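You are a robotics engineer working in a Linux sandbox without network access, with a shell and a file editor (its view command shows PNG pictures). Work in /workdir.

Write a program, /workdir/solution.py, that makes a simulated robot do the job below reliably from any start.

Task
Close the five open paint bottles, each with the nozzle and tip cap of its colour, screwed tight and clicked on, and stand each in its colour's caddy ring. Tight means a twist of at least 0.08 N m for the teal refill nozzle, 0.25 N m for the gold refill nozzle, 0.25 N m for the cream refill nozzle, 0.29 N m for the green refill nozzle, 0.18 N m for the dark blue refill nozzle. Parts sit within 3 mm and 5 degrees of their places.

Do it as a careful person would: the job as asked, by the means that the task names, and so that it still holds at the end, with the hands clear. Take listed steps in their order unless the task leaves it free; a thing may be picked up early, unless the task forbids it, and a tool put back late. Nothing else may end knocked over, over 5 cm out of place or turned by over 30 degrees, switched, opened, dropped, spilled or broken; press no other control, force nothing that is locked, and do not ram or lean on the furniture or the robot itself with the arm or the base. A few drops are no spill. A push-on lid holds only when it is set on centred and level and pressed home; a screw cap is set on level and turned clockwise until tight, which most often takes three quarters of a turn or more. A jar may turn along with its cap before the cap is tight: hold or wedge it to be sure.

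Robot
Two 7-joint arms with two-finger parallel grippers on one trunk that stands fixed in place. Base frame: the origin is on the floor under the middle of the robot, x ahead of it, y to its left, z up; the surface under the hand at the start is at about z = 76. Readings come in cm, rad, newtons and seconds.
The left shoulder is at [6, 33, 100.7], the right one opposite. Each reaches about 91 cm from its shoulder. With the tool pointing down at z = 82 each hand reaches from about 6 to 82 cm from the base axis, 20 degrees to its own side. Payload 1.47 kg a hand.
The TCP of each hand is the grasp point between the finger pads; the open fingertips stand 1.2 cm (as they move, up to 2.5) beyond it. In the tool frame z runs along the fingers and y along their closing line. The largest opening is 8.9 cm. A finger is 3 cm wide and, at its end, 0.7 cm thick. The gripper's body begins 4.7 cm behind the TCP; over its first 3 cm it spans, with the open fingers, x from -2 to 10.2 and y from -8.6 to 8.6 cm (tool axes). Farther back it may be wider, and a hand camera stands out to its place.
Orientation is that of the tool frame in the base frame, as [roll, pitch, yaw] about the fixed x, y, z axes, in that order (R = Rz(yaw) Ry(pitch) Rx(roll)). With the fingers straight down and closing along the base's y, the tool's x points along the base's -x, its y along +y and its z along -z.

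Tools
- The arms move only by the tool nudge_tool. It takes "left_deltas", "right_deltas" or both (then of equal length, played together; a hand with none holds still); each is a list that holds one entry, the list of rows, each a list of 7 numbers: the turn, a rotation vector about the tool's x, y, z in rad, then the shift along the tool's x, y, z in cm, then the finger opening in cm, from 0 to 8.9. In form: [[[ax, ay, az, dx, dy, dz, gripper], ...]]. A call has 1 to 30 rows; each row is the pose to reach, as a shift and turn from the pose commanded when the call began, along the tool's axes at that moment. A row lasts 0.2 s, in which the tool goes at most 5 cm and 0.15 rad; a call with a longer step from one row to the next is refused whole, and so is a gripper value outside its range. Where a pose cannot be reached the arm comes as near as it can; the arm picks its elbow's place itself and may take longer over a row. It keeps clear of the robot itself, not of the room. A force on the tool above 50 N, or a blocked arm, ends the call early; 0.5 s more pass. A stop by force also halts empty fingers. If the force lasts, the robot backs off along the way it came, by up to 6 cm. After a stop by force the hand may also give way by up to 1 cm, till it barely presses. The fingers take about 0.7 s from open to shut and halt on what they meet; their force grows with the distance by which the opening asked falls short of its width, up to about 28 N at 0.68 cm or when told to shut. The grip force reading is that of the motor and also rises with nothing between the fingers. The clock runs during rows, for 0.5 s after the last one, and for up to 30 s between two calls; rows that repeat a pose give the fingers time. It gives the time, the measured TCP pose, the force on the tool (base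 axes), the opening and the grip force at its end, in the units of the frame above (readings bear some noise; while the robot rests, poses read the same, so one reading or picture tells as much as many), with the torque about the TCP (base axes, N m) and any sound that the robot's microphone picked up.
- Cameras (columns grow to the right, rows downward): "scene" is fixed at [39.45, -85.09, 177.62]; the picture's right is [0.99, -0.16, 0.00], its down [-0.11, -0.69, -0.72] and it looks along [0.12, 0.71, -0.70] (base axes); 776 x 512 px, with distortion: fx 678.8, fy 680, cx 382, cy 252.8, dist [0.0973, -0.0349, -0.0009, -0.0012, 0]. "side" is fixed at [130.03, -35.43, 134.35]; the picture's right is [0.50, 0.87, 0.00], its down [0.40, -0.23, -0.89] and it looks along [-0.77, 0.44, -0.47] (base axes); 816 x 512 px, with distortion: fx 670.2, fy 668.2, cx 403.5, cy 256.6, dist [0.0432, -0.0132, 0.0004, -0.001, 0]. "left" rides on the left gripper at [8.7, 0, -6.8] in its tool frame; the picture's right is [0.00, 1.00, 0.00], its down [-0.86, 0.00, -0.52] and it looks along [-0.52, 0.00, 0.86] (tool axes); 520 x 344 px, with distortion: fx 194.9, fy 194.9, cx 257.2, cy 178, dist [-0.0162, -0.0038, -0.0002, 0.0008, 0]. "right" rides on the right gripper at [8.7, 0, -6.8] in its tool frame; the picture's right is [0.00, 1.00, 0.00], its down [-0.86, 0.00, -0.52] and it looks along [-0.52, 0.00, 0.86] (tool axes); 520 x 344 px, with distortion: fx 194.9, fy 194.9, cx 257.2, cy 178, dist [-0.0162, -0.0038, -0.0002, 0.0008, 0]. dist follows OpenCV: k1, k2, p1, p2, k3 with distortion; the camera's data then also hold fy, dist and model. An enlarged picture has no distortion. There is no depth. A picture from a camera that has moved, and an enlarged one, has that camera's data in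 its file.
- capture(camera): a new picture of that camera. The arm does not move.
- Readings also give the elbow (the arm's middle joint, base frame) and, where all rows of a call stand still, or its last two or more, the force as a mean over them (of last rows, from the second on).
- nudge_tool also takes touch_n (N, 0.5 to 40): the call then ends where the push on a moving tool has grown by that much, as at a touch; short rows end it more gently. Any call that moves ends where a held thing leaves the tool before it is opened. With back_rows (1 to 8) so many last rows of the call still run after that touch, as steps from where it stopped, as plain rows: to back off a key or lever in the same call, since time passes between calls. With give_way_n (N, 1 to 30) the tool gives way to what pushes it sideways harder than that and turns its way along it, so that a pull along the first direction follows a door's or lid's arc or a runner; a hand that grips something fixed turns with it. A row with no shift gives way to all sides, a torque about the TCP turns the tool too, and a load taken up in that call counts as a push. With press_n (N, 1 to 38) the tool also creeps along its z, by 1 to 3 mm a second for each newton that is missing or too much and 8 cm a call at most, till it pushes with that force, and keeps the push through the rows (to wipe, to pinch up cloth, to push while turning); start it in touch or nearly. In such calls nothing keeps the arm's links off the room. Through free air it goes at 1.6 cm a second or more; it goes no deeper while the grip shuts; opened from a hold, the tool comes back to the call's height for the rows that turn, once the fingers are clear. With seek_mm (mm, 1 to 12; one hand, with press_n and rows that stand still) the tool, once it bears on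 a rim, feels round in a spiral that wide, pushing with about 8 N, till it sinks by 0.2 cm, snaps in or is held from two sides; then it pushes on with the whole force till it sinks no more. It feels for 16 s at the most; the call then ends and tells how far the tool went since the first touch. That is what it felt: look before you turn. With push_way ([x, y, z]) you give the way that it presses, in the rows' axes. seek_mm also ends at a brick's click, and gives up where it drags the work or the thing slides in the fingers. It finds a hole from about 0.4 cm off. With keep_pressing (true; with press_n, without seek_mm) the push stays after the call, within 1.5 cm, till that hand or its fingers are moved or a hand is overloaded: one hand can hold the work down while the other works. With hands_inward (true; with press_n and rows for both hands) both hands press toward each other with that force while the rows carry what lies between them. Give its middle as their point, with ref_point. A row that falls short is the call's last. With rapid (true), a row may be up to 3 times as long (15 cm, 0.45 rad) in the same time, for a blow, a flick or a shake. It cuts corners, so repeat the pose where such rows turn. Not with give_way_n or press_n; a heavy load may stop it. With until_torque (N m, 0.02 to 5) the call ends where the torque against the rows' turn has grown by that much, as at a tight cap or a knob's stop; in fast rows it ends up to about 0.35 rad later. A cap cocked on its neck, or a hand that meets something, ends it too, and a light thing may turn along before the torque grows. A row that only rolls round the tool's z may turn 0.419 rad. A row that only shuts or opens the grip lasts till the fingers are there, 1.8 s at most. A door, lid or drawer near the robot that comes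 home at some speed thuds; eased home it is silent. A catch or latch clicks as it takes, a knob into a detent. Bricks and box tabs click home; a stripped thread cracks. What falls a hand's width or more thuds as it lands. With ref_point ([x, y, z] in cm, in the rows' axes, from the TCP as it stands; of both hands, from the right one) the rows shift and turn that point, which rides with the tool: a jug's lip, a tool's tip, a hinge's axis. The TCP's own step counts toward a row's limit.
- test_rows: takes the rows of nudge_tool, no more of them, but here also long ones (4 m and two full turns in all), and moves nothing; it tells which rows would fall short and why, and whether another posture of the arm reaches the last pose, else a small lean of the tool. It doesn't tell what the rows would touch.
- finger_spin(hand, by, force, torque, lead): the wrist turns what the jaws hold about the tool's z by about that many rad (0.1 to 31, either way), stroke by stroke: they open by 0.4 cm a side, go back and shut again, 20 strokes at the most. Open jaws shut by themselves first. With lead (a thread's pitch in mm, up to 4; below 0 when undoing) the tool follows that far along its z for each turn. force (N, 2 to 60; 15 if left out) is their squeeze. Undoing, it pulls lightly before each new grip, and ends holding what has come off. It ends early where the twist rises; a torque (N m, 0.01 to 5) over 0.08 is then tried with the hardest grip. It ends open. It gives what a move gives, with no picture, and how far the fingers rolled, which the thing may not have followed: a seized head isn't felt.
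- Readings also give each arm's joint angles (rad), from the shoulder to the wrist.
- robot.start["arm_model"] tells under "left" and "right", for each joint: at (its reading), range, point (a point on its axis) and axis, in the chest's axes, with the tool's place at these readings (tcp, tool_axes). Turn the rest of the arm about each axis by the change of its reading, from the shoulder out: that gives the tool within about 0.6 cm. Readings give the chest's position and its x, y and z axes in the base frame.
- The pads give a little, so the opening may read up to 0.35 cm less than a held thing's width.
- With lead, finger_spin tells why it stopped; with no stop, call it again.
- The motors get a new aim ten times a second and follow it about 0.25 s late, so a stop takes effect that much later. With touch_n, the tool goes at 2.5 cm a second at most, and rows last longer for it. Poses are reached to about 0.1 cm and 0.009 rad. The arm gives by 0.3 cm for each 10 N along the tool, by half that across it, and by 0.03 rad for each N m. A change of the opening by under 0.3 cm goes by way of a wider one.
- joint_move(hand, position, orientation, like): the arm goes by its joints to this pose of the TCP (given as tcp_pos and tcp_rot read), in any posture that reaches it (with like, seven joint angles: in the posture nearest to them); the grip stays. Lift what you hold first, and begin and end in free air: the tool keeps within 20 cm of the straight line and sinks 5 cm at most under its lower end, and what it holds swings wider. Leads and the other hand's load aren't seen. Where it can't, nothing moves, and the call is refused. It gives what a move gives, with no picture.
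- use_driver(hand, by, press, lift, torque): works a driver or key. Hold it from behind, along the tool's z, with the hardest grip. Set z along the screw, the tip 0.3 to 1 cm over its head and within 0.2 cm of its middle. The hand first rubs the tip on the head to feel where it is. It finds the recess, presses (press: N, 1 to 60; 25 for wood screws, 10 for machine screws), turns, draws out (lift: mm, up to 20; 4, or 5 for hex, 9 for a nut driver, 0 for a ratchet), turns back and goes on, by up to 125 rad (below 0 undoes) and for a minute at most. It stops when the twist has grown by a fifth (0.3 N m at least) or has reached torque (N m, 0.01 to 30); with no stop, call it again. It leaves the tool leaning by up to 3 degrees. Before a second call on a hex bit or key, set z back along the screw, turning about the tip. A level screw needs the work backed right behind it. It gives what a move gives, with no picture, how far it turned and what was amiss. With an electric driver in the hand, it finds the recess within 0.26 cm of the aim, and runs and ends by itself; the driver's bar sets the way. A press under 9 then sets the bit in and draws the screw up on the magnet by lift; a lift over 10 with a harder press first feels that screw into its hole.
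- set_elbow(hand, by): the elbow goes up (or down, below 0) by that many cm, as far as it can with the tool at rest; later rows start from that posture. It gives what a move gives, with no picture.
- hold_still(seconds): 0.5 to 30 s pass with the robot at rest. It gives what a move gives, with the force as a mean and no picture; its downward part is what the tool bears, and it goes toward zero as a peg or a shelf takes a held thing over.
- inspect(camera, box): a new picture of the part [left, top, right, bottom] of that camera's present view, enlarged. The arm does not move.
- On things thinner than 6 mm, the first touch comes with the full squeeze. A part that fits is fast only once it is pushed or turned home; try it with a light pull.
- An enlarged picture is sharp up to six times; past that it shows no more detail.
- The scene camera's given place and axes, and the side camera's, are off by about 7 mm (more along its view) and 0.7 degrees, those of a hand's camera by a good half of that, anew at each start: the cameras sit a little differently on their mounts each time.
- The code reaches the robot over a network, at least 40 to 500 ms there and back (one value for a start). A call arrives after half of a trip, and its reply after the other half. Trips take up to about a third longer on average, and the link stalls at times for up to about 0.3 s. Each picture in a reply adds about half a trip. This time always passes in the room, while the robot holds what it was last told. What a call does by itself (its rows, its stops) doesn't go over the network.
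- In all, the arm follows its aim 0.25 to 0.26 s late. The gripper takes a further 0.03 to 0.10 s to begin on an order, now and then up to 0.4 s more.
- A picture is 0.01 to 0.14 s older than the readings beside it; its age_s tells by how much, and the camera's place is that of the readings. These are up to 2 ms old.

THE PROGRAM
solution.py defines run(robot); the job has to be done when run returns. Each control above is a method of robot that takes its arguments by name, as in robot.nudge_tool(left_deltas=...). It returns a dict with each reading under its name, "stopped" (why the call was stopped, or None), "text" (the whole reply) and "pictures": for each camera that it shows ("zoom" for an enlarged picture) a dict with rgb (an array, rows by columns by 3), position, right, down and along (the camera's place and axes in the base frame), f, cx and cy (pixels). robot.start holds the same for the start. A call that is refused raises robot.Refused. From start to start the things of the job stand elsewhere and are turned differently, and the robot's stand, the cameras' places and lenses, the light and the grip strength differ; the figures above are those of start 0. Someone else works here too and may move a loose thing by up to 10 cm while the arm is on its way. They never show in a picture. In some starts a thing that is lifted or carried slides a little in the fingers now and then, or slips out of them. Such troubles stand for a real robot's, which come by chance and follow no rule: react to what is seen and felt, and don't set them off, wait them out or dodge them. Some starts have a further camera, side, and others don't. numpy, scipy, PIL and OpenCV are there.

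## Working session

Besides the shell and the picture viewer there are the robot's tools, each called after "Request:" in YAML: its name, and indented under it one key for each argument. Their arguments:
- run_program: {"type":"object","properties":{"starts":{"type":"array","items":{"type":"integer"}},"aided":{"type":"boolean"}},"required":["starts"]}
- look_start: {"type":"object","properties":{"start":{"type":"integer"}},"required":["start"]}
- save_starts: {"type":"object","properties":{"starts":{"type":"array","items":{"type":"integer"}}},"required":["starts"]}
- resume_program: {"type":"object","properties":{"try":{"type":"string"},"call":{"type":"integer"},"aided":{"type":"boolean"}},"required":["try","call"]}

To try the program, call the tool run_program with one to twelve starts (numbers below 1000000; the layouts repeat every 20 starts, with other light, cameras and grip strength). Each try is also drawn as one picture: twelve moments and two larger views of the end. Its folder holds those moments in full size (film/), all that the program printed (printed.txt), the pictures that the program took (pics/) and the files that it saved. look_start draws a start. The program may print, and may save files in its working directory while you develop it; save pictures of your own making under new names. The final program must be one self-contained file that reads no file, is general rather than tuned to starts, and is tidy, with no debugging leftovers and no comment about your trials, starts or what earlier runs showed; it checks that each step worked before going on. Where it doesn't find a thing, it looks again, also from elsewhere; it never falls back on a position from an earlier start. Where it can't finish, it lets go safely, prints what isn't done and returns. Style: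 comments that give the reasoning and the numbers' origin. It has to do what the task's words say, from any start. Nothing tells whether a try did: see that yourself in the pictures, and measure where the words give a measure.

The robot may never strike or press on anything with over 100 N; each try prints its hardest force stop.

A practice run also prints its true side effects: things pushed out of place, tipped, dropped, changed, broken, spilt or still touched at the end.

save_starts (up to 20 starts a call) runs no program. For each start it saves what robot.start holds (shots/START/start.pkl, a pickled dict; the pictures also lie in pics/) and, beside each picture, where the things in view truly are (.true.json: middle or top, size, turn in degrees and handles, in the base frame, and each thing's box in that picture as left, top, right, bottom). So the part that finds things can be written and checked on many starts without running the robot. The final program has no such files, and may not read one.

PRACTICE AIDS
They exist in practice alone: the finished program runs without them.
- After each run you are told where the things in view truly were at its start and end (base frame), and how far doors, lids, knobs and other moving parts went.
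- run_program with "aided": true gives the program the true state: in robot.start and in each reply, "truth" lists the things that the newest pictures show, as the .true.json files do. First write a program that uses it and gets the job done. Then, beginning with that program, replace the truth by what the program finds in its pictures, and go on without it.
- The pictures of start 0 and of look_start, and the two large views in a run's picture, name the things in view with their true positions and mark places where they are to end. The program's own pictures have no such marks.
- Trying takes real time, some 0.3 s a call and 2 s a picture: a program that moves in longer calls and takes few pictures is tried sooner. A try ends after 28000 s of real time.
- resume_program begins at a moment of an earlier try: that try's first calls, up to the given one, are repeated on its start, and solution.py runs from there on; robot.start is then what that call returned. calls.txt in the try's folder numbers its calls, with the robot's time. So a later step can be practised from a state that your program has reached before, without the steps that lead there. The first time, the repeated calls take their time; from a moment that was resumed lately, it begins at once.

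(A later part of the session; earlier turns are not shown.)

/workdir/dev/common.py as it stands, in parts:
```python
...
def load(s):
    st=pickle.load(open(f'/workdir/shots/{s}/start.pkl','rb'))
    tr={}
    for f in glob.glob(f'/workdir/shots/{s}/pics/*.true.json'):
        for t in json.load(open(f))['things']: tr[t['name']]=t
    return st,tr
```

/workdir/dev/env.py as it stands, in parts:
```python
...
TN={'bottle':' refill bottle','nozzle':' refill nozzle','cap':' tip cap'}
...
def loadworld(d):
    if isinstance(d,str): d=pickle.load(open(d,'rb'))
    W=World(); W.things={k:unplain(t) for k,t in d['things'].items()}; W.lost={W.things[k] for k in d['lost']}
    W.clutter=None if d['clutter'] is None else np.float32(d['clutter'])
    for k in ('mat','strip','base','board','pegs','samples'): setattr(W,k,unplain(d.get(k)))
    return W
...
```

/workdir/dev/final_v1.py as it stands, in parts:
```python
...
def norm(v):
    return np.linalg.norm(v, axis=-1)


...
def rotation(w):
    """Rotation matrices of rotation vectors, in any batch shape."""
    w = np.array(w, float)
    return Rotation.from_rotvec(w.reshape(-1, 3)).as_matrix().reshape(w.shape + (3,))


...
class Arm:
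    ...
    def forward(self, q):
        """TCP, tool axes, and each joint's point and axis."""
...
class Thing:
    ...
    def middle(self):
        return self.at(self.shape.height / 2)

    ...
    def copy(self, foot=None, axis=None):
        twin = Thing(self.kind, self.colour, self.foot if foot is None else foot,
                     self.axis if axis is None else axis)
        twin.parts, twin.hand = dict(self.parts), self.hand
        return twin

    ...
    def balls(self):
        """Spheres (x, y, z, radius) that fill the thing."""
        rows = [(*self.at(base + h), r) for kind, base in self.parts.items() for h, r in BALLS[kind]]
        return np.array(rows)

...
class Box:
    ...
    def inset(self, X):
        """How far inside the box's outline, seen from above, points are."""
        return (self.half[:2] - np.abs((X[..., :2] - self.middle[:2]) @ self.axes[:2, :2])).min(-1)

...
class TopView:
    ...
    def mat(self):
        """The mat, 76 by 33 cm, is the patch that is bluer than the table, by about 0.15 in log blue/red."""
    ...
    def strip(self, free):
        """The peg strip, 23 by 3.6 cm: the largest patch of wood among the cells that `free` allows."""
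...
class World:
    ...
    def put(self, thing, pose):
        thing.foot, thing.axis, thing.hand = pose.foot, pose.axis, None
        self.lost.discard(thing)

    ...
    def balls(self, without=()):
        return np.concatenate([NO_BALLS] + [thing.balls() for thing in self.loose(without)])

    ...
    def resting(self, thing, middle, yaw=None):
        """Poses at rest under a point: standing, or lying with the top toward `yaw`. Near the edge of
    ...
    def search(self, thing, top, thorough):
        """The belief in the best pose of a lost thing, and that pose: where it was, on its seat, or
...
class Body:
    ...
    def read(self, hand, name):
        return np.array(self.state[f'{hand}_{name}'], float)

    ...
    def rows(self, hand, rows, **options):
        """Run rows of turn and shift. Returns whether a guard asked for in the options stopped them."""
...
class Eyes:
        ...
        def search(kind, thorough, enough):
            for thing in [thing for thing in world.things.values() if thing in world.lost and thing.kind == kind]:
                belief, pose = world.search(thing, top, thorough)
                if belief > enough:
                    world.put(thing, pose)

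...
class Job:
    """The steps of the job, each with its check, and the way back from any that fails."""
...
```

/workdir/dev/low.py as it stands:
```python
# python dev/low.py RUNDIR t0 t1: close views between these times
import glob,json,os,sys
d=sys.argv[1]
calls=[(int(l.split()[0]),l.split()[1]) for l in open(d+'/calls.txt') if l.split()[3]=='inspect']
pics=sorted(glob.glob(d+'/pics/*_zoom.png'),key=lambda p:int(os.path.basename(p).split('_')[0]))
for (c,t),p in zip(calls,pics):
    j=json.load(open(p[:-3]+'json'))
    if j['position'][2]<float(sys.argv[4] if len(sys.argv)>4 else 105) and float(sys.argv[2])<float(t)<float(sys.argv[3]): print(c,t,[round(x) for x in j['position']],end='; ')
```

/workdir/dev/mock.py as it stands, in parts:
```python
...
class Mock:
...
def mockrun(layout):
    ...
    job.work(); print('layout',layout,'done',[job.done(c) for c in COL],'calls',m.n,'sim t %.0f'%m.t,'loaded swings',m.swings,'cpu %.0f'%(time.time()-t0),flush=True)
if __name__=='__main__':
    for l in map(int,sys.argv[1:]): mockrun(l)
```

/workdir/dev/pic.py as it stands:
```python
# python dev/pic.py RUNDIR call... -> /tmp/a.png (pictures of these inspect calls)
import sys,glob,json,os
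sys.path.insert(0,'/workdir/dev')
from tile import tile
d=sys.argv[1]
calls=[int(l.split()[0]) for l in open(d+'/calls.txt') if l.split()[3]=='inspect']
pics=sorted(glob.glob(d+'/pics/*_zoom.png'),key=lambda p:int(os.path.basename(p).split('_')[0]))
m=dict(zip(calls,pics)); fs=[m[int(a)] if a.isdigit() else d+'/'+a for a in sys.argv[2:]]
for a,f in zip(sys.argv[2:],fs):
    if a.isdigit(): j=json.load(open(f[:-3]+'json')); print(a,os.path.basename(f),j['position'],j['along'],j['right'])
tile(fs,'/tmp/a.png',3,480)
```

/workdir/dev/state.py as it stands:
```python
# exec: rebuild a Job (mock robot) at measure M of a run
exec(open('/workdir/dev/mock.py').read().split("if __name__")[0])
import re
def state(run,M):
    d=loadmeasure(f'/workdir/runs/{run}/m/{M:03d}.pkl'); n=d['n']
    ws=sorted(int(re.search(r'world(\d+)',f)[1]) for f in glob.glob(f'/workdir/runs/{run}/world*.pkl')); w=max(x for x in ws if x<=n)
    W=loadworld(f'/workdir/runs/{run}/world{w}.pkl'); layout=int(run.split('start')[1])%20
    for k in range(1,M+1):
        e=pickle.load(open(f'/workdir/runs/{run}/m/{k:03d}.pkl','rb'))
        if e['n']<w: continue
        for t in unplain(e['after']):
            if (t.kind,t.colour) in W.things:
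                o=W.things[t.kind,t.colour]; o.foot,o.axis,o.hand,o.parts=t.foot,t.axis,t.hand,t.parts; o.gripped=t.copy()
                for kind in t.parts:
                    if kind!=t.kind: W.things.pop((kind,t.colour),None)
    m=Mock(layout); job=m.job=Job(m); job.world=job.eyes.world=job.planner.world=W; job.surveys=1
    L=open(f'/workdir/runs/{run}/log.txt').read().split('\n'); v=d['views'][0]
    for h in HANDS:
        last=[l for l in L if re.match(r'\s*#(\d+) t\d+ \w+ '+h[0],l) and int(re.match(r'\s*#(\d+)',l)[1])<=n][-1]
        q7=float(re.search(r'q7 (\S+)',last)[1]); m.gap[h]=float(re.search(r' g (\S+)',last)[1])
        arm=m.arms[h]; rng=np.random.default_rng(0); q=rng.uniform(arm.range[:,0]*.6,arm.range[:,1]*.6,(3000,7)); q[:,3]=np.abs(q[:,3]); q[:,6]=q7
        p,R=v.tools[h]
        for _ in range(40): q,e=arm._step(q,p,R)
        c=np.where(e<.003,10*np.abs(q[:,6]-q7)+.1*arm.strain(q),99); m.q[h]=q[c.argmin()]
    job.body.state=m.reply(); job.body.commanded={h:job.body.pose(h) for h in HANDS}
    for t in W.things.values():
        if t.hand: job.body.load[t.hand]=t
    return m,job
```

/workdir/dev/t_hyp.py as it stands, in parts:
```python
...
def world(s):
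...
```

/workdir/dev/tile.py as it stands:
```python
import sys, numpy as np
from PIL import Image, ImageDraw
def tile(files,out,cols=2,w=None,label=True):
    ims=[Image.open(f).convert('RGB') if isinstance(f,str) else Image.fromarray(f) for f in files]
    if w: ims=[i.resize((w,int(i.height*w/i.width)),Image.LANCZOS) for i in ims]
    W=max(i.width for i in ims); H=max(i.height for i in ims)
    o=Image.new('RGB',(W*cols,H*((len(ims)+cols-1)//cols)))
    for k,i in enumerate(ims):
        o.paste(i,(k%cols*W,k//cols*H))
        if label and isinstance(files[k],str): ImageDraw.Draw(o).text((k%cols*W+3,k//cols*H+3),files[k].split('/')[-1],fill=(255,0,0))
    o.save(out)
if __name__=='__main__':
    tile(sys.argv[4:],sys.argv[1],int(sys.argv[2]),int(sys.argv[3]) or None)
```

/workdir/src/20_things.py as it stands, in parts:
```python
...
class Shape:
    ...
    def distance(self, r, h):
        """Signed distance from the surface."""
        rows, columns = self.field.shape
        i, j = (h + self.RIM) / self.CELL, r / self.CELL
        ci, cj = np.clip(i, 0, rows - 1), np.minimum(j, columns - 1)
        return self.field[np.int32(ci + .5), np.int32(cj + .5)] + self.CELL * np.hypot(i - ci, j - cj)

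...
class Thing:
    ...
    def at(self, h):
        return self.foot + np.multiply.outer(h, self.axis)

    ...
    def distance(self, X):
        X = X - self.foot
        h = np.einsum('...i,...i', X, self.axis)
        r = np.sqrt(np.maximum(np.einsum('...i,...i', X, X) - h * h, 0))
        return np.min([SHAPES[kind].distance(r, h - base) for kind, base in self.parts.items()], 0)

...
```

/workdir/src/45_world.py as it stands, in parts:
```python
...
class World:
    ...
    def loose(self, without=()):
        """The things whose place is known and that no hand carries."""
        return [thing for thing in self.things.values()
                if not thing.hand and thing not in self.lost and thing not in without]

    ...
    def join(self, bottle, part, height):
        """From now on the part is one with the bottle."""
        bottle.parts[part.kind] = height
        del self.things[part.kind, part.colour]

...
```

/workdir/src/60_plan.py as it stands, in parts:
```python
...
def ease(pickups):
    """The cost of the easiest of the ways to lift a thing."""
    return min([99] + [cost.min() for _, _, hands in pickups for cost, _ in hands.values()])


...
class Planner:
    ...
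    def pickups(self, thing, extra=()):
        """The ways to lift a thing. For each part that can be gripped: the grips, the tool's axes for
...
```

View /tmp/a.png

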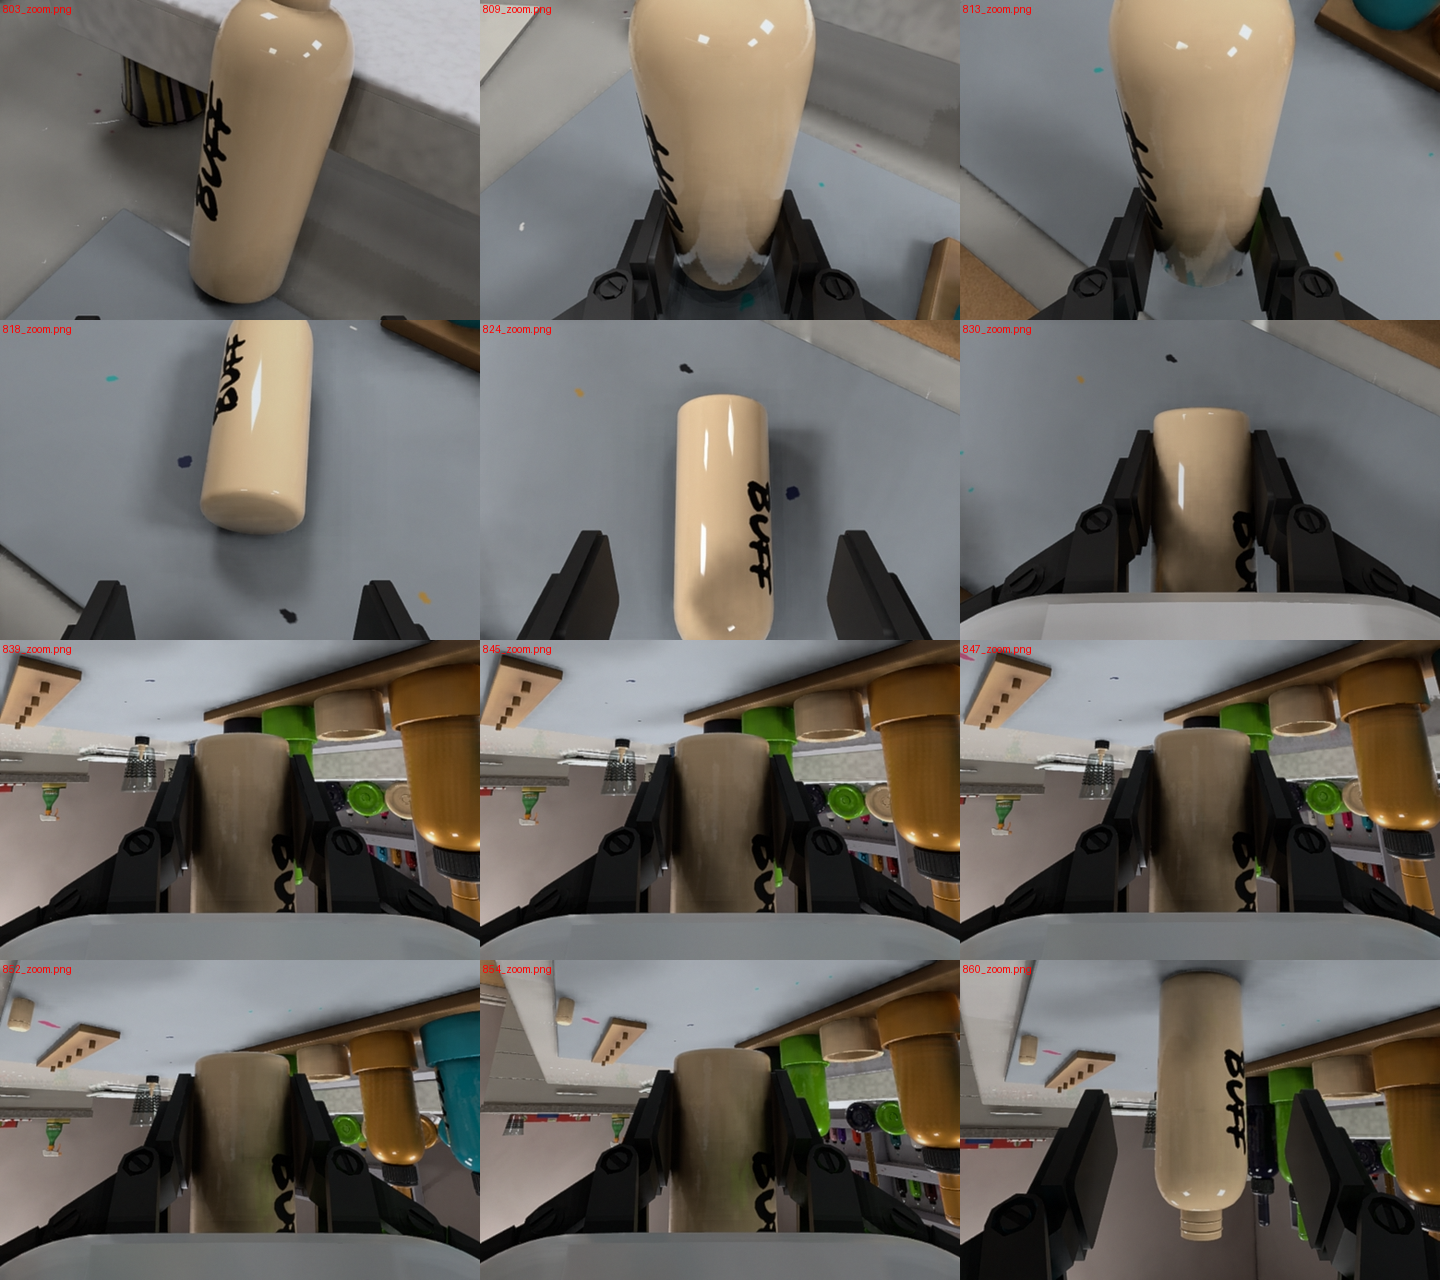

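```bash
cd /workdir && python dev/low.py runs/018_start503 1590 1990 110; echo; awk '$1>=826 && $1<=950 {printf "%s:%d:%s ", $1,$2,substr($4,1,1)}' runs/018_start503/calls.txt
```

```text
828 1599.4 [68, -2, 106]; 829 1599.6 [45, 5, 88]; 831 1601.4 [68, -2, 104]; 832 1601.7 [45, 5, 88]; 838 1613.5 [68, 0, 107]; 839 1613.6 [45, 5, 88]; 846 1640.9 [46, 17, 95]; 847 1641.1 [46, 17, 95]; 848 1641.3 [46, 17, 95]; 849 1641.7 [46, 17, 95]; 850 1641.8 [46, 17, 95]; 856 1661.7 [70, -15, 95]; 862 1672.6 [70, -14, 93]; 867 1682.9 [69, -12, 93]; 868 1683.1 [50, 9, 94]; 870 1684.9 [69, -12, 92]; 871 1685.0 [50, 9, 94]; 877 1696.8 [70, -15, 93]; 878 1696.9 [50, 9, 94]; 883 1719.8 [46, 17, 95]; 884 1720.0 [46, 17, 95]; 885 1720.2 [46, 17, 95]; 886 1720.3 [46, 17, 95]; 887 1720.5 [46, 17, 95]; 892 1737.9 [70, 37, 95]; 898 1748.8 [71, 36, 93]; 903 1762.8 [70, 34, 93]; 904 1762.9 [51, 13, 94]; 906 1764.8 [70, 34, 92]; 907 1764.9 [51, 13, 94]; 913 1775.9 [70, 36, 92]; 914 1776.0 [51, 13, 94]; 922 1803.1 [46, 17, 95]; 923 1803.3 [46, 17, 95]; 924 1803.5 [46, 17, 95]; 925 1803.7 [46, 17, 95]; 926 1803.9 [46, 17, 95]; 930 1818.6 [67, -15, 95]; 936 1829.6 [68, -14, 93]; 940 1839.4 [69, -13, 93]; 941 1839.5 [50, 9, 94]; 943 1841.4 [69, -12, 92]; 944 1841.5 [50, 9, 94]; 950 1853.5 [69, -15, 93]; 951 1853.6 [50, 9, 94]; 956 1876.5 [46, 17, 95]; 957 1876.7 [46, 17, 95]; 958 1876.9 [46, 17, 95]; 959 1877.1 [46, 17, 95]; 960 1877.3 [46, 17, 95]; 965 1895.0 [70, 37, 95]; 971 1905.9 [71, 36, 93]; 976 1920.0 [70, 34, 93]; 977 1920.1 [51, 13, 94]; 979 1922.0 [70, 34, 92]; 980 1922.2 [51, 13, 94]; 986 1933.5 [70, 36, 92]; 987 1933.7 [51, 13, 94]; 996 1966.1 [46, 17, 95]; 997 1966.2 [46, 17, 95]; 998 1966.4 [46, 17, 95]; 999 1966.6 [46, 17, 95]; 1000 1966.8 [46, 17, 95]; 1005 1985.7 [67, -15, 95]; 
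826:1594:n 827:1599:n 828:1599:i 829:1599:i 830:1601:n 831:1601:i 832:1601:i 833:1603:n 834:1605:n 835:1609:n 836:1610:n 837:1613:n 838:1613:i 839:1613:i 840:1619:n 841:1621:n 842:1625:n 843:1630:n 844:1635:n 845:1640:n 846:1640:i 847:1641:i 848:1641:i 849:1641:i 850:1641:i 851:1643:n 852:1648:n 853:1653:n 854:1656:n 855:1661:n 856:1661:i 857:1662:n 858:1666:n 859:1668:n 860:1669:n 861:1672:n 862:1672:i 863:1674:n 864:1675:n 865:1675:n 866:1682:n 867:1682:i 868:1683:i 869:1684:n 870:1684:i 871:1685:i 872:1686:n 873:1689:n 874:1692:n 875:1693:n 876:1696:n 877:1696:i 878:1696:i 879:1702:n 880:1709:n 881:1714:n 882:1719:n 883:1719:i 884:1720:i 885:1720:i 886:1720:i 887:1720:i 888:1725:n 889:1730:n 890:1733:n 891:1737:n 892:1737:i 893:1739:n 894:1742:n 895:1744:n 896:1746:n 897:1748:n 898:1748:i 899:1750:n 900:1755:n 901:1761:n 902:1762:n 903:1762:i 904:1762:i 905:1764:n 906:1764:i 907:1764:i 908:1766:n 909:1768:n 910:1772:n 911:1773:n 912:1775:n 913:1775:i 914:1776:i 915:1777:n 916:1782:n 917:1784:n 918:1789:n 919:1795:n 920:1799:n 921:1803:n 922:1803:i 923:1803:i 924:1803:i 925:1803:i 926:1803:i 927:1807:n 928:1811:n 929:1818:n 930:1818:i 931:1819:n 932:1823:n 933:1825:n 934:1826:n 935:1829:n 936:1829:i 937:1831:n 938:1837:n 939:1839:n 940:1839:i 941:1839:i 942:1841:n 943:1841:i 944:1841:i 945:1842:n 946:1845:n 947:1849:n 948:1850:n 949:1853:n 950:1853:i 
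```

```bash
cd /workdir/runs/018_start503 && ls film && python - <<'E'
import cv2,glob,numpy as np
fs=sorted(glob.glob('film/*.png')); im=cv2.imread(fs[0]); print(im.shape)
E
python ../../dev/tile.py /tmp/a.png 2 640 film/00* film/11*
```

```text
00_0s.png
01_51s.png
02_144s.png
03_235s.png
04_370s.png
05_577s.png
06_880s.png
07_1087s.png
08_1340s.png
09_1656s.png
10_2145s.png
11_2586s.png
(400, 640, 3)
```

View /tmp/a.png

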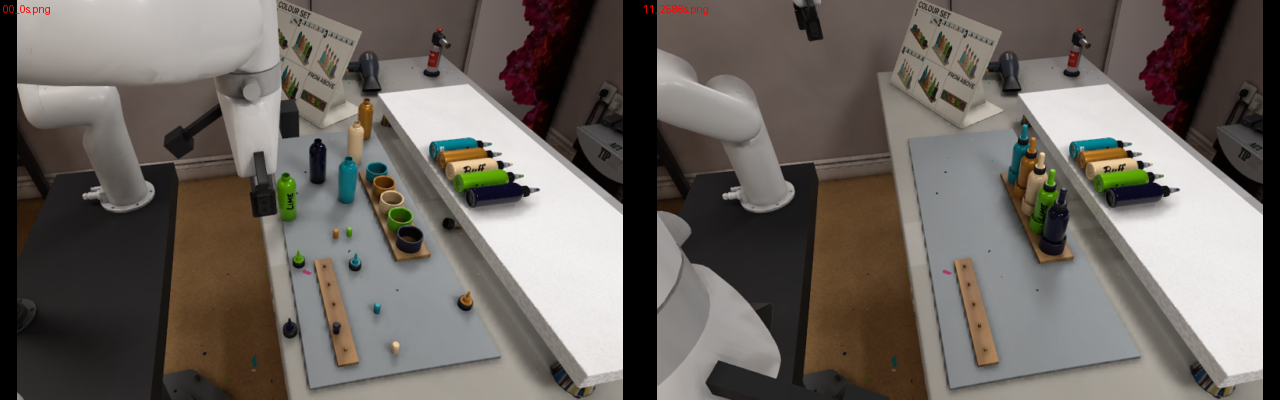

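```bash
cd /workdir/runs/018_start503 && python - <<'E'
import cv2,glob,numpy as np
fs=sorted(glob.glob('film/*.png')); g=[cv2.imread(f) for f in fs]
t=g[0][250:264,392:434]
for f,im in zip(fs,g):
    r=cv2.matchTemplate(im[240:276,380:446],t,cv2.TM_CCOEFF_NORMED); _,m,_,l=cv2.minMaxLoc(r); print(f,round(m,2),l[0]-12,l[1]-10)
E
cd /workdir; python dev/low.py runs/018_start503 100 600 112
```

```text
film/00_0s.png 1.0 0 0
film/01_51s.png 0.97 0 0
film/02_144s.png 0.97 0 0
film/03_235s.png 0.97 0 0
film/04_370s.png 0.97 0 0
film/05_577s.png 0.97 0 0
film/06_880s.png 0.97 0 0
film/07_1087s.png 0.97 0 0
film/08_1340s.png 0.97 0 0
film/09_1656s.png 0.97 0 0
film/10_2145s.png 0.96 1 0
film/11_2586s.png 0.98 3 2
85 108.2 [46, 6, 100]; 91 117.7 [47, 6, 94]; 95 121.5 [49, 3, 94]; 100 129.9 [49, 4, 98]; 107 144.5 [38, 6, 94]; 113 153.6 [38, 6, 89]; 118 164.1 [39, 15, 101]; 119 164.2 [63, -4, 96]; 121 166.1 [39, 15, 99]; 122 166.2 [63, -4, 96]; 127 174.1 [39, 15, 102]; 128 174.2 [63, -4, 96]; 137 193.1 [31, 4, 83]; 143 204.9 [51, 5, 104]; 145 207.4 [44, 20, 104]; 165 239.5 [39, 9, 104]; 167 241.6 [54, 7, 104]; 179 272.2 [45, 5, 92]; 185 282.0 [46, 5, 89]; 189 291.3 [38, 10, 102]; 190 291.4 [41, 35, 95]; 192 293.3 [38, 9, 100]; 193 293.4 [41, 35, 95]; 207 338.8 [76, 4, 96]; 213 347.9 [79, 4, 91]; 217 353.5 [65, -11, 93]; 222 360.8 [63, -11, 93]; 228 381.3 [57, 1, 94]; 234 390.9 [55, 3, 89]; 237 401.0 [66, -5, 93]; 238 401.1 [54, 20, 94]; 240 403.0 [65, -6, 91]; 241 403.2 [54, 20, 94]; 247 414.9 [65, -9, 93]; 248 415.1 [54, 20, 94]; 255 436.5 [47, -1, 94]; 261 445.6 [47, -1, 89]; 267 463.4 [51, 18, 100]; 268 463.5 [39, 6, 92]; 270 465.4 [51, 18, 99]; 271 465.5 [39, 6, 92]; 276 473.3 [51, 18, 102]; 277 473.4 [39, 6, 92]; 287 507.0 [45, 8, 83]; 293 518.8 [66, 12, 104]; 295 521.3 [55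, 26, 104]; 312 549.9 [51, 15, 104]; 314 552.0 [66, 13, 104]; 323 582.6 [52, -1, 89]; 329 591.4 [53, -4, 85]; 
```

```bash
cd /workdir
ls runs | tr '\n' ' ' | cut -c1-1500; cat > dev/mock2.py <<'E'
# mock runs on worlds as surveyed in runs 015/016; prints statistics of the carries
exec(open('/workdir/dev/mock.py').read().split("if __name__")[0])
import re
def firstworld(layout):
    for d in sorted(glob.glob('/workdir/runs/01[56]_start*'),reverse=True):
        if int(d.split('start')[1])%20==layout:
            for n in sorted(int(re.search(r'world(\d+)',f)[1]) for f in glob.glob(d+'/world*.pkl')):
                W=loadworld(f'{d}/world{n}.pkl')
                return W,d
def setup(layout):
    m=Mock(layout); job=m.job=Job(m); W,d=firstworld(layout); job.world=job.eyes.world=job.planner.world=W
    for t in list(W.lost):
        T=m.tr[t.colour+TN[t.kind]]; W.put(t,W.resting(t,np.array(T['centre']),None if T['tilt']<45 else 1.)[0])
    m.carries=[]; on=m.nudge_tool
    def rec(h,P,Rs):
        L=job.body.load[h]
        if L:
            for p,R in zip(P,Rs):
                hd=L.copy(p+R@L.foot,R@L.axis); b=hd.balls(); m.carries.append((L.kind,W.mat.inset(hd.middle),(b[:,2]-b[:,3]).min()-W.mat.top,*hd.middle))
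    def nudge(left_deltas=None,right_deltas=None,**o):
        h='left' if left_deltas else 'right'; rows=np.array((left_deltas or right_deltas)[0]); p,R=m.arms[h].forward(m.q[h])[:2]
        if not o: rec(h,p+rows[:,3:6]@R.T,R@rotation(rows[:,:3]))
        return on(left_deltas,right_deltas,**o)
    m.nudge_tool=nudge; global M; M=m
    return m,job
if __name__=='__main__':
    import io,contextlib
    for l in map(int,sys.argv[1:]):
        o=io.StringIO()
        with contextlib.redirect_stdout(o): mockrun(l)
        L=o.getvalue().strip().split('\n'); print(L[-1],[x[x.rfind('] ')+1:][-70:] for x in L if x.endswith('.')])
        for k in TN:
            C=np.array([c[1:] for c in M.carries if c[0]==k]); s=np.r_[0,norm(np.diff(C[:,2:],axis=0))]; s[s>5.1]=0
            print(f'   {k}: path {s.sum():.0f} mean h {s@C[:,1]/s.sum():.1f} max h {C[:,1].max():.0f} off mat {s@(C[:,0]<0):.0f} high&edge {s@((C[:,0]<5)&(C[:,1]>5)):.0f} min x {C[:,2].min():.0f} mat x {M.job.world.mat.middle[0]-16.5:.0f}',flush=True)
E
export OMP_NUM_THREADS=1 OPENBLAS_NUM_THREADS=1; (timeout 550 python dev/mock2.py 10 15 1 3 > /tmp/m1.txt 2>&1 & timeout 550 python dev/mock2.py 12 16 8 4 > /tmp/m2.txt 2>&1; wait); cat /tmp/m1.txt /tmp/m2.txt
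```

```text
002_start0 003_start0 004_start10 005_start10 005_start30 005_start50 006_start0 006_start10 006_start11 006_start5 006_start6 007_start10 007_start11 008_start100 008_start101 008_start102 008_start103 008_start104 008_start108 008_start110 008_start112 008_start114 008_start115 008_start116 008_start117 009_start121 009_start123 009_start126 009_start130 009_start132 009_start134 009_start136 009_start137 010_start0 010_start10 010_start11 011_start0 011_start11 011_start9 012_start0 013_start0 013_start11 013_start9 014_start201 014_start202 014_start203 014_start204 014_start206 014_start209 014_start210 014_start212 014_start214 014_start215 015_start301 015_start302 015_start303 015_start304 015_start307 015_start308 015_start310 015_start312 015_start313 015_start316 015_start317 015_start318 016_start400 016_start401 016_start402 016_start405 016_start406 016_start409 016_start411 016_start413 016_start414 016_start415 016_start418 016_start419 017_start415 018_start501 018_start503 018_start504 018_start507 018_start508 018_start510 018_start512 018_start513 018_start514 018_start515 018_start516 018_start517 019_start510 
layout 10 done [np.True_, np.True_, np.True_, np.True_, np.True_] calls 521 sim t 1228 loaded swings 0 cpu 61 []
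   bottle: path 315 mean h 7.1 max h 23 off mat 0 high&edge 14 min x 44 mat x 42
   nozzle: path 268 mean h 12.5 max h 20 off mat 21 high&edge 84 min x 39 mat x 42
   cap: path 283 mean h 11.4 max h 17 off mat 13 high&edge 99 min x 39 mat x 42
layout 15 done [np.True_, np.True_, np.True_, np.True_, np.True_] calls 504 sim t 1192 loaded swings 1 cpu 57 []
   bottle: path 292 mean h 8.3 max h 23 off mat 28 high&edge 23 min x 42 mat x 42
   nozzle: path 279 mean h 9.6 max h 14 off mat 1 high&edge 18 min x 45 mat x 42
   cap: path 210 mean h 11.7 max h 17 off mat 9 high&edge 29 min x 44 mat x 42
layout 1 done [np.True_, np.True_, np.True_, np.True_, np.True_] calls 550 sim t 1311 loaded swings 0 cpu 63 ['0 h1.5 #0 @[64. 44.]gold: there is no way to carry the gold bottle on.']
   bottle: path 284 mean h 4.6 max h 9 off mat 7 high&edge 13 min x 38 mat x 37
   nozzle: path 297 mean h 10.5 max h 20 off mat 14 high&edge 21 min x 42 mat x 37
   cap: path 193 mean h 11.5 max h 17 off mat 10 high&edge 39 min x 34 mat x 37
layout 3 done [np.True_, np.True_, np.True_, np.True_, np.True_] calls 544 sim t 1299 loaded swings 0 cpu 63 []
   bottle: path 227 mean h 4.3 max h 9 off mat 0 high&edge 0 min x 44 mat x 43
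   nozzle: path 263 mean h 10.9 max h 22 off mat 10 high&edge 71 min x 40 mat x 43
   cap: path 195 mean h 10.9 max h 17 off mat 1 high&edge 18 min x 42 mat x 43
layout 12 done [np.True_, np.True_, np.True_, np.True_, np.True_] calls 546 sim t 1318 loaded swings 0 cpu 62 ['.8 #0 @[ 50. -24.]cream: there is no way to carry the cream nozzle on.', '.8 #0 @[ 50. -28.]cream: there is no way to carry the cream nozzle on.', '.8 #0 @[ 50. -28.]cream: there is no way to carry the cream nozzle on.']
   bottle: path 208 mean h 5.6 max h 9 off mat 0 high&edge 8 min x 48 mat x 38
   nozzle: path 401 mean h 10.0 max h 16 off mat 23 high&edge 55 min x 34 mat x 38
   cap: path 247 mean h 13.4 max h 19 off mat 0 high&edge 37 min x 38 mat x 38
layout 16 done [np.True_, np.True_, np.True_, np.True_, np.True_] calls 578 sim t 1349 loaded swings 0 cpu 60 []
   bottle: path 291 mean h 5.1 max h 9 off mat 3 high&edge 0 min x 32 mat x 32
   nozzle: path 247 mean h 9.0 max h 14 off mat 17 high&edge 15 min x 34 mat x 32
   cap: path 191 mean h 12.1 max h 17 off mat 1 high&edge 63 min x 31 mat x 32
layout 8 done [np.True_, np.True_, np.True_, np.True_, np.True_] calls 507 sim t 1195 loaded swings 2 cpu 52 []
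   bottle: path 254 mean h 5.8 max h 9 off mat 0 high&edge 0 min x 38 mat x 37
   nozzle: path 251 mean h 13.0 max h 27 off mat 40 high&edge 73 min x 36 mat x 37
   cap: path 250 mean h 10.7 max h 20 off mat 9 high&edge 20 min x 35 mat x 37
layout 4 done [np.True_, np.True_, np.True_, np.True_, np.True_] calls 554 sim t 1308 loaded swings 0 cpu 59 []
   bottle: path 326 mean h 4.7 max h 12 off mat 1 high&edge 5 min x 51 mat x 47
   nozzle: path 210 mean h 11.2 max h 20 off mat 11 high&edge 47 min x 47 mat x 47
   cap: path 180 mean h 12.1 max h 20 off mat 15 high&edge 55 min x 44 mat x 47
```

```bash
cd /workdir && cat > dev/drops.py <<'E'
# where can a dropped cap / nozzle be gripped?
exec(open('/workdir/dev/mock2.py').read().split("if __name__=='__main__':\n    import io")[0])
def against(W,t,box,rng,side=None):
    """lying pose that touches a side of the box"""
    for _ in range(200):
        k=rng.integers(4) if side is None else side; n=box.axes[:,1-k//2]*(1 if k%2 else -1); a=box.axes[:,k//2]
        X=box.middle+n*box.half[1-k//2]+a*rng.uniform(-1,1)*box.half[k//2]
        yaw=np.arctan2(a[1],a[0])+np.pi*rng.integers(2)+rng.normal()*.25
        for d in np.arange(0,4,.03):
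            ps=W.resting(t,X+d*n,yaw); pose=ps[0]
            S=pose.at(np.linspace(0,pose.height,30)); 
            pts=X+np.outer(np.linspace(-4,4,60),a); pts=np.concatenate([np.c_[pts[:,:2],np.full(60,z)] for z in np.linspace(pose.foot[2]-1.3,box.top,8)])
            if pose.distance(pts).min()>0.02: break
        if min(o.distance(pose.at(np.linspace(0,pose.height,5))).min() for o in W.loose([t]))>t.shape.radius and pose.middle[0]>W.mat.middle[0]-19: return pose
def cases(W,t,rng):
    for name,box in (('strip',W.strip),('base',W.base),('mat',W.mat)):
        for i in range(5):
            p=against(W,t,box,rng,rng.integers(2))
            if p: yield name,p
    for i in range(3):
        X=W.strip.middle+W.strip.axes[:,0]*(4.5*rng.integers(-2,2)+2.25); a=W.strip.axes[:,1]
        yield 'onstrip',W.resting(t,X,np.arctan2(a[1],a[0])+rng.normal()*.4)[-1]
if __name__=='__main__':
  for l in map(int,sys.argv[1:]):
    m,job=setup(l); W=job.world; rng=np.random.default_rng(l)
    for kind in ('cap','nozzle'):
        t=W.things[kind,'teal']; old=t.copy(); out={}
        for name,pose in cases(W,t,rng):
            W.put(t,pose); out.setdefault(name,[]).append('%.1f'%ease(job.planner.pickups(t)))
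        W.put(t,old); print(l,kind,{k:' '.join(v) for k,v in out.items()},flush=True)
E
export OMP_NUM_THREADS=1 OPENBLAS_NUM_THREADS=1; (timeout 550 python dev/drops.py 15 0 > /tmp/m1.txt 2>&1 & timeout 550 python dev/drops.py 12 9 > /tmp/m2.txt 2>&1; wait); cat /tmp/m1.txt /tmp/m2.txt
```

```text
15 cap {'strip': '99.0 99.0 99.0 99.0 99.0', 'base': '99.0 99.0 99.0 99.0 99.0', 'mat': '99.0 99.0 99.0 99.0 99.0', 'onstrip': '4.2 4.1 4.7'}
15 nozzle {'strip': '2.4 2.7 1.6 1.5 1.7', 'base': '3.3 1.8 99.0 2.7 99.0', 'mat': '0.9 1.0 0.3 0.9 99.0', 'onstrip': '1.5 1.7 1.6'}
0 cap {'strip': '99.0 99.0 99.0 99.0 99.0', 'base': '99.0 99.0 99.0 99.0 99.0', 'mat': '99.0 99.0 99.0 99.0 99.0', 'onstrip': '4.8 4.7 99.0'}
0 nozzle {'strip': '2.1 1.5 0.8 1.3 1.6', 'base': '2.5 1.8 99.0 1.3 2.7', 'mat': '99.0 0.9 2.5 99.0 99.0', 'onstrip': '1.8 1.6 1.8'}
12 cap {'strip': '99.0 99.0 99.0 99.0 99.0', 'base': '99.0 99.0 99.0 99.0 99.0', 'mat': '99.0 99.0 99.0 99.0 99.0', 'onstrip': '99.0 4.4 99.0'}
12 nozzle {'strip': '1.1 99.0 2.2 2.9 2.6', 'base': '99.0 2.7 99.0 99.0 99.0', 'mat': '99.0 0.9 99.0 0.9 99.0', 'onstrip': '1.5 1.5 1.7'}
9 cap {'strip': '99.0 99.0 99.0 2.5 99.0', 'base': '99.0 99.0 99.0 99.0 99.0', 'mat': '99.0 99.0 99.0 99.0 99.0', 'onstrip': '99.0 4.4 99.0'}
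9 nozzle {'strip': '1.6 2.0 1.4 0.7 2.7', 'base': '3.1 99.0 2.4 2.6 99.0', 'mat': '0.9 0.9 99.0 0.9 99.0', 'onstrip': '1.8 1.5 1.8'}
```

```bash
cd /workdir && cat dev/sub.py; sed -n 1,75p src/10_kin.py; sed -n 1,70p src/40_find.py
```

```text
def sub(f,*pairs):
    p='/workdir/src/'+f; s=open(p).read()
    for a,b in zip(pairs[::2],pairs[1::2]):
        assert s.count(a)==1,(f,a,s.count(a)); s=s.replace(a,b)
    open(p,'w').write(s)
def between(f,start,end,new):
    p='/workdir/src/'+f; s=open(p).read(); assert s.count(start)==1,(start,s.count(start)); i=s.index(start); j=s.index(end,i+1) if end else len(s)
    open(p,'w').write(s[:i]+new+s[j:])
# ---------------------------------------------------------------- geometry


def unit(v):
    v = np.asarray(v, float)
    return v / np.maximum(np.linalg.norm(v, axis=-1, keepdims=True), 1e-9)


def norm(v):
    return np.linalg.norm(v, axis=-1)


def combinations(*values):
    """All combinations of the values, as one flat array for each."""
    return [a.ravel() for a in np.meshgrid(*values)]


def apply(R, v):
    return (R @ np.asarray(v, float)[..., None])[..., 0]


def inverse(R):
    return np.swapaxes(R, -1, -2)


def rotation(w):
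    """Rotation matrices of rotation vectors, in any batch shape."""
    w = np.array(w, float)
    return Rotation.from_rotvec(w.reshape(-1, 3)).as_matrix().reshape(w.shape + (3,))


def rotvec(R):
    q = Rotation.from_matrix(np.array(R).reshape(-1, 3, 3))
    return q.as_rotvec().reshape(np.shape(R)[:-1])


def euler(R):
    """Roll, pitch and yaw; yaw comes last, from what is left, so that it is right at any pitch."""
    roll, pitch = np.arctan2(R[2, 1], R[2, 2]), np.arcsin(np.clip(-R[2, 0], -1, 1))
    rest = R @ (rotation([0, pitch, 0]) @ rotation([roll, 0, 0])).T
    return np.array([roll, pitch, np.arctan2(rest[1, 0], rest[0, 0])])


def heading(yaw):
    return np.stack([np.cos(yaw), np.sin(yaw), 0 * yaw], -1)


def swing(a, b):
    """The shortest rotation that takes direction a to direction b."""
    c = np.cross(a, b)
    return rotation(unit(c) * np.arctan2(norm(c), np.sum(a * b, -1))[..., None])


def tool_axes(yaw, lean, roll=0.):
    """Tool leaning from straight down toward `yaw`; with no roll its camera is on that side."""
    yaw, lean, roll = (np.asarray(a, float)[..., None] for a in np.broadcast_arrays(yaw, lean, roll))
    return (rotation(UP * yaw) @ rotation([0, -1, 0] * lean) @ np.diag([1., -1, -1])
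            @ rotation(UP * roll))


def frame(axis, side):
    """Axes whose z is `axis` and whose y is nearest to `side`."""
    x = unit(np.cross(side, axis))
    return np.stack([x, np.cross(axis, x), axis], -1)


def between(p0, R0, p1, R1, s, axis=UP, long=False):
    """Poses at the fractions s of a straight move; s becomes the last batch axis. `axis`, in the tool
    frame, swings the shortest way while the tool rolls about it, the long way round if asked."""
    s = np.asarray(s)[:, None]
    tilt = swing(apply(R0, axis), apply(R1, axis))
    roll = rotvec(inverse(tilt @ R0) @ R1) @ axis
    roll = (roll - 2 * np.pi * np.sign(roll) * long)[..., None, None]
    return (p0[..., None, :] + s * (p1 - p0)[..., None, :],
            rotation(s * rotvec(tilt)[..., None, :]) @ R0[..., None, :, :] @ rotation(s * roll * axis))
# ---------------------------------------------------------------- finding things


class TopView:
    """The table seen from above, made by averaging many pictures at some height. What is at that
    height comes out sharp and strong; what is higher or lower is smeared out by the parallax."""
    CELL = .3

    def __init__(self, views):
        self.views, self.layers = views, {}
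        self.x, self.y = np.arange(22, 96, self.CELL), np.arange(-69, 72, self.CELL)

    def grid(self, z):
        return np.stack(np.broadcast_arrays(self.x[:, None], self.y, z), -1)

    def average(self, z, measure):
        """The mean over the views of measure(view, rgb), which gives a stack of images."""
        X, total = self.grid(z), 0
        count = np.zeros(X.shape[:2], np.float32)
        for view in self.views:
            coarse = X[::4, ::4]
            seen = view.shows(coarse.reshape(-1, 3)).reshape(coarse.shape[:2])
            if seen.any():
                rows, columns = (np.flatnonzero(seen.any(k)) * 4 for k in (1, 0))
                part = np.s_[rows[0]:rows[-1] + 1, columns[0]:columns[-1] + 1]
                uv = view.pixels(X[part])
                seen = np.kron(seen, np.ones((4, 4), bool))[part] & ((uv > 0) & (uv < view.size - 1)).all(-1)
                images = np.array(measure(view, view.sample(uv)))
                total = np.zeros((len(images),) + count.shape, np.float32) if np.isscalar(total) else total
                total[(..., *part)] += seen * images
                count[part] += seen
        return total / (count + .3)

    def layer(self, h):
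        """For each colour, the mean likeness at h above the table."""
        if h not in self.layers:
            names = COLOURS + ('black',)
            means = self.average(TABLE + h, lambda view, rgb: view.matches(names, rgb, True))
            self.layers[h] = dict(zip(names, means))
        return self.layers[h]

    def blur(self, image, cm):
        return cv2.GaussianBlur(image, (0, 0), cm / self.CELL)

    def guesses(self, kind, colour, allowed):
        """Where the middle of such a thing might be, the likeliest places first."""
        # The layers are at the heights of the parts, standing and lying; a thing is a blob of its own size.
        if kind == 'bottle':
            low, mid, high = (self.layer(h)[colour] for h in (2.6, 5.1, 9))
            maps, inner, outer = [(low + mid + high) / 3, low - high], 1.8, 6
        elif kind == 'nozzle':
            maps = [np.sqrt(self.blur(self.layer(h)[colour], .7) * self.blur(self.layer(h)['black'], .7))
                    for h in (1.8, 1.)]
            # A nozzle that lies in the shade may show nothing but its black collar.
            maps, inner, outer = maps + [.3 * self.layer(1.)['black']], .4, 2.5
        else:
            maps, inner, outer = [self.layer(h)[colour] for h in (1.8, 1., 3.3)], .3, 1.2
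        score = np.max([self.blur(image, inner) - self.blur(image, outer) for image in maps], 0)
        top = np.argwhere((score == ndimage.maximum_filter(score, int(5 * inner / self.CELL))) & (score > .02))
        top = top[np.argsort(-score[tuple(top.T)])][:300]
        places = np.c_[self.x[top[:, 0]], self.y[top[:, 1]], np.full(len(top), TABLE + 1.5)]
        return places[allowed(places)]

    def rings(self):
        """The caddy's row of rings, at the place and direction where all five rims show best."""
        # A rim has a radius of 2.55 cm and is 5.1 cm over the table.
        r = self.CELL * np.hypot(*np.mgrid[-15:16, -15:16])
        rim, round_it = np.abs(r - 2.55) < .25, np.abs(r - 3.7) < .5
        kernel = np.float32(rim / rim.sum() - .5 * round_it / round_it.sum())
        maps = [self.blur(cv2.filter2D(self.layer(5.1)[colour], -1, kernel), .3) for colour in COLOURS]
```

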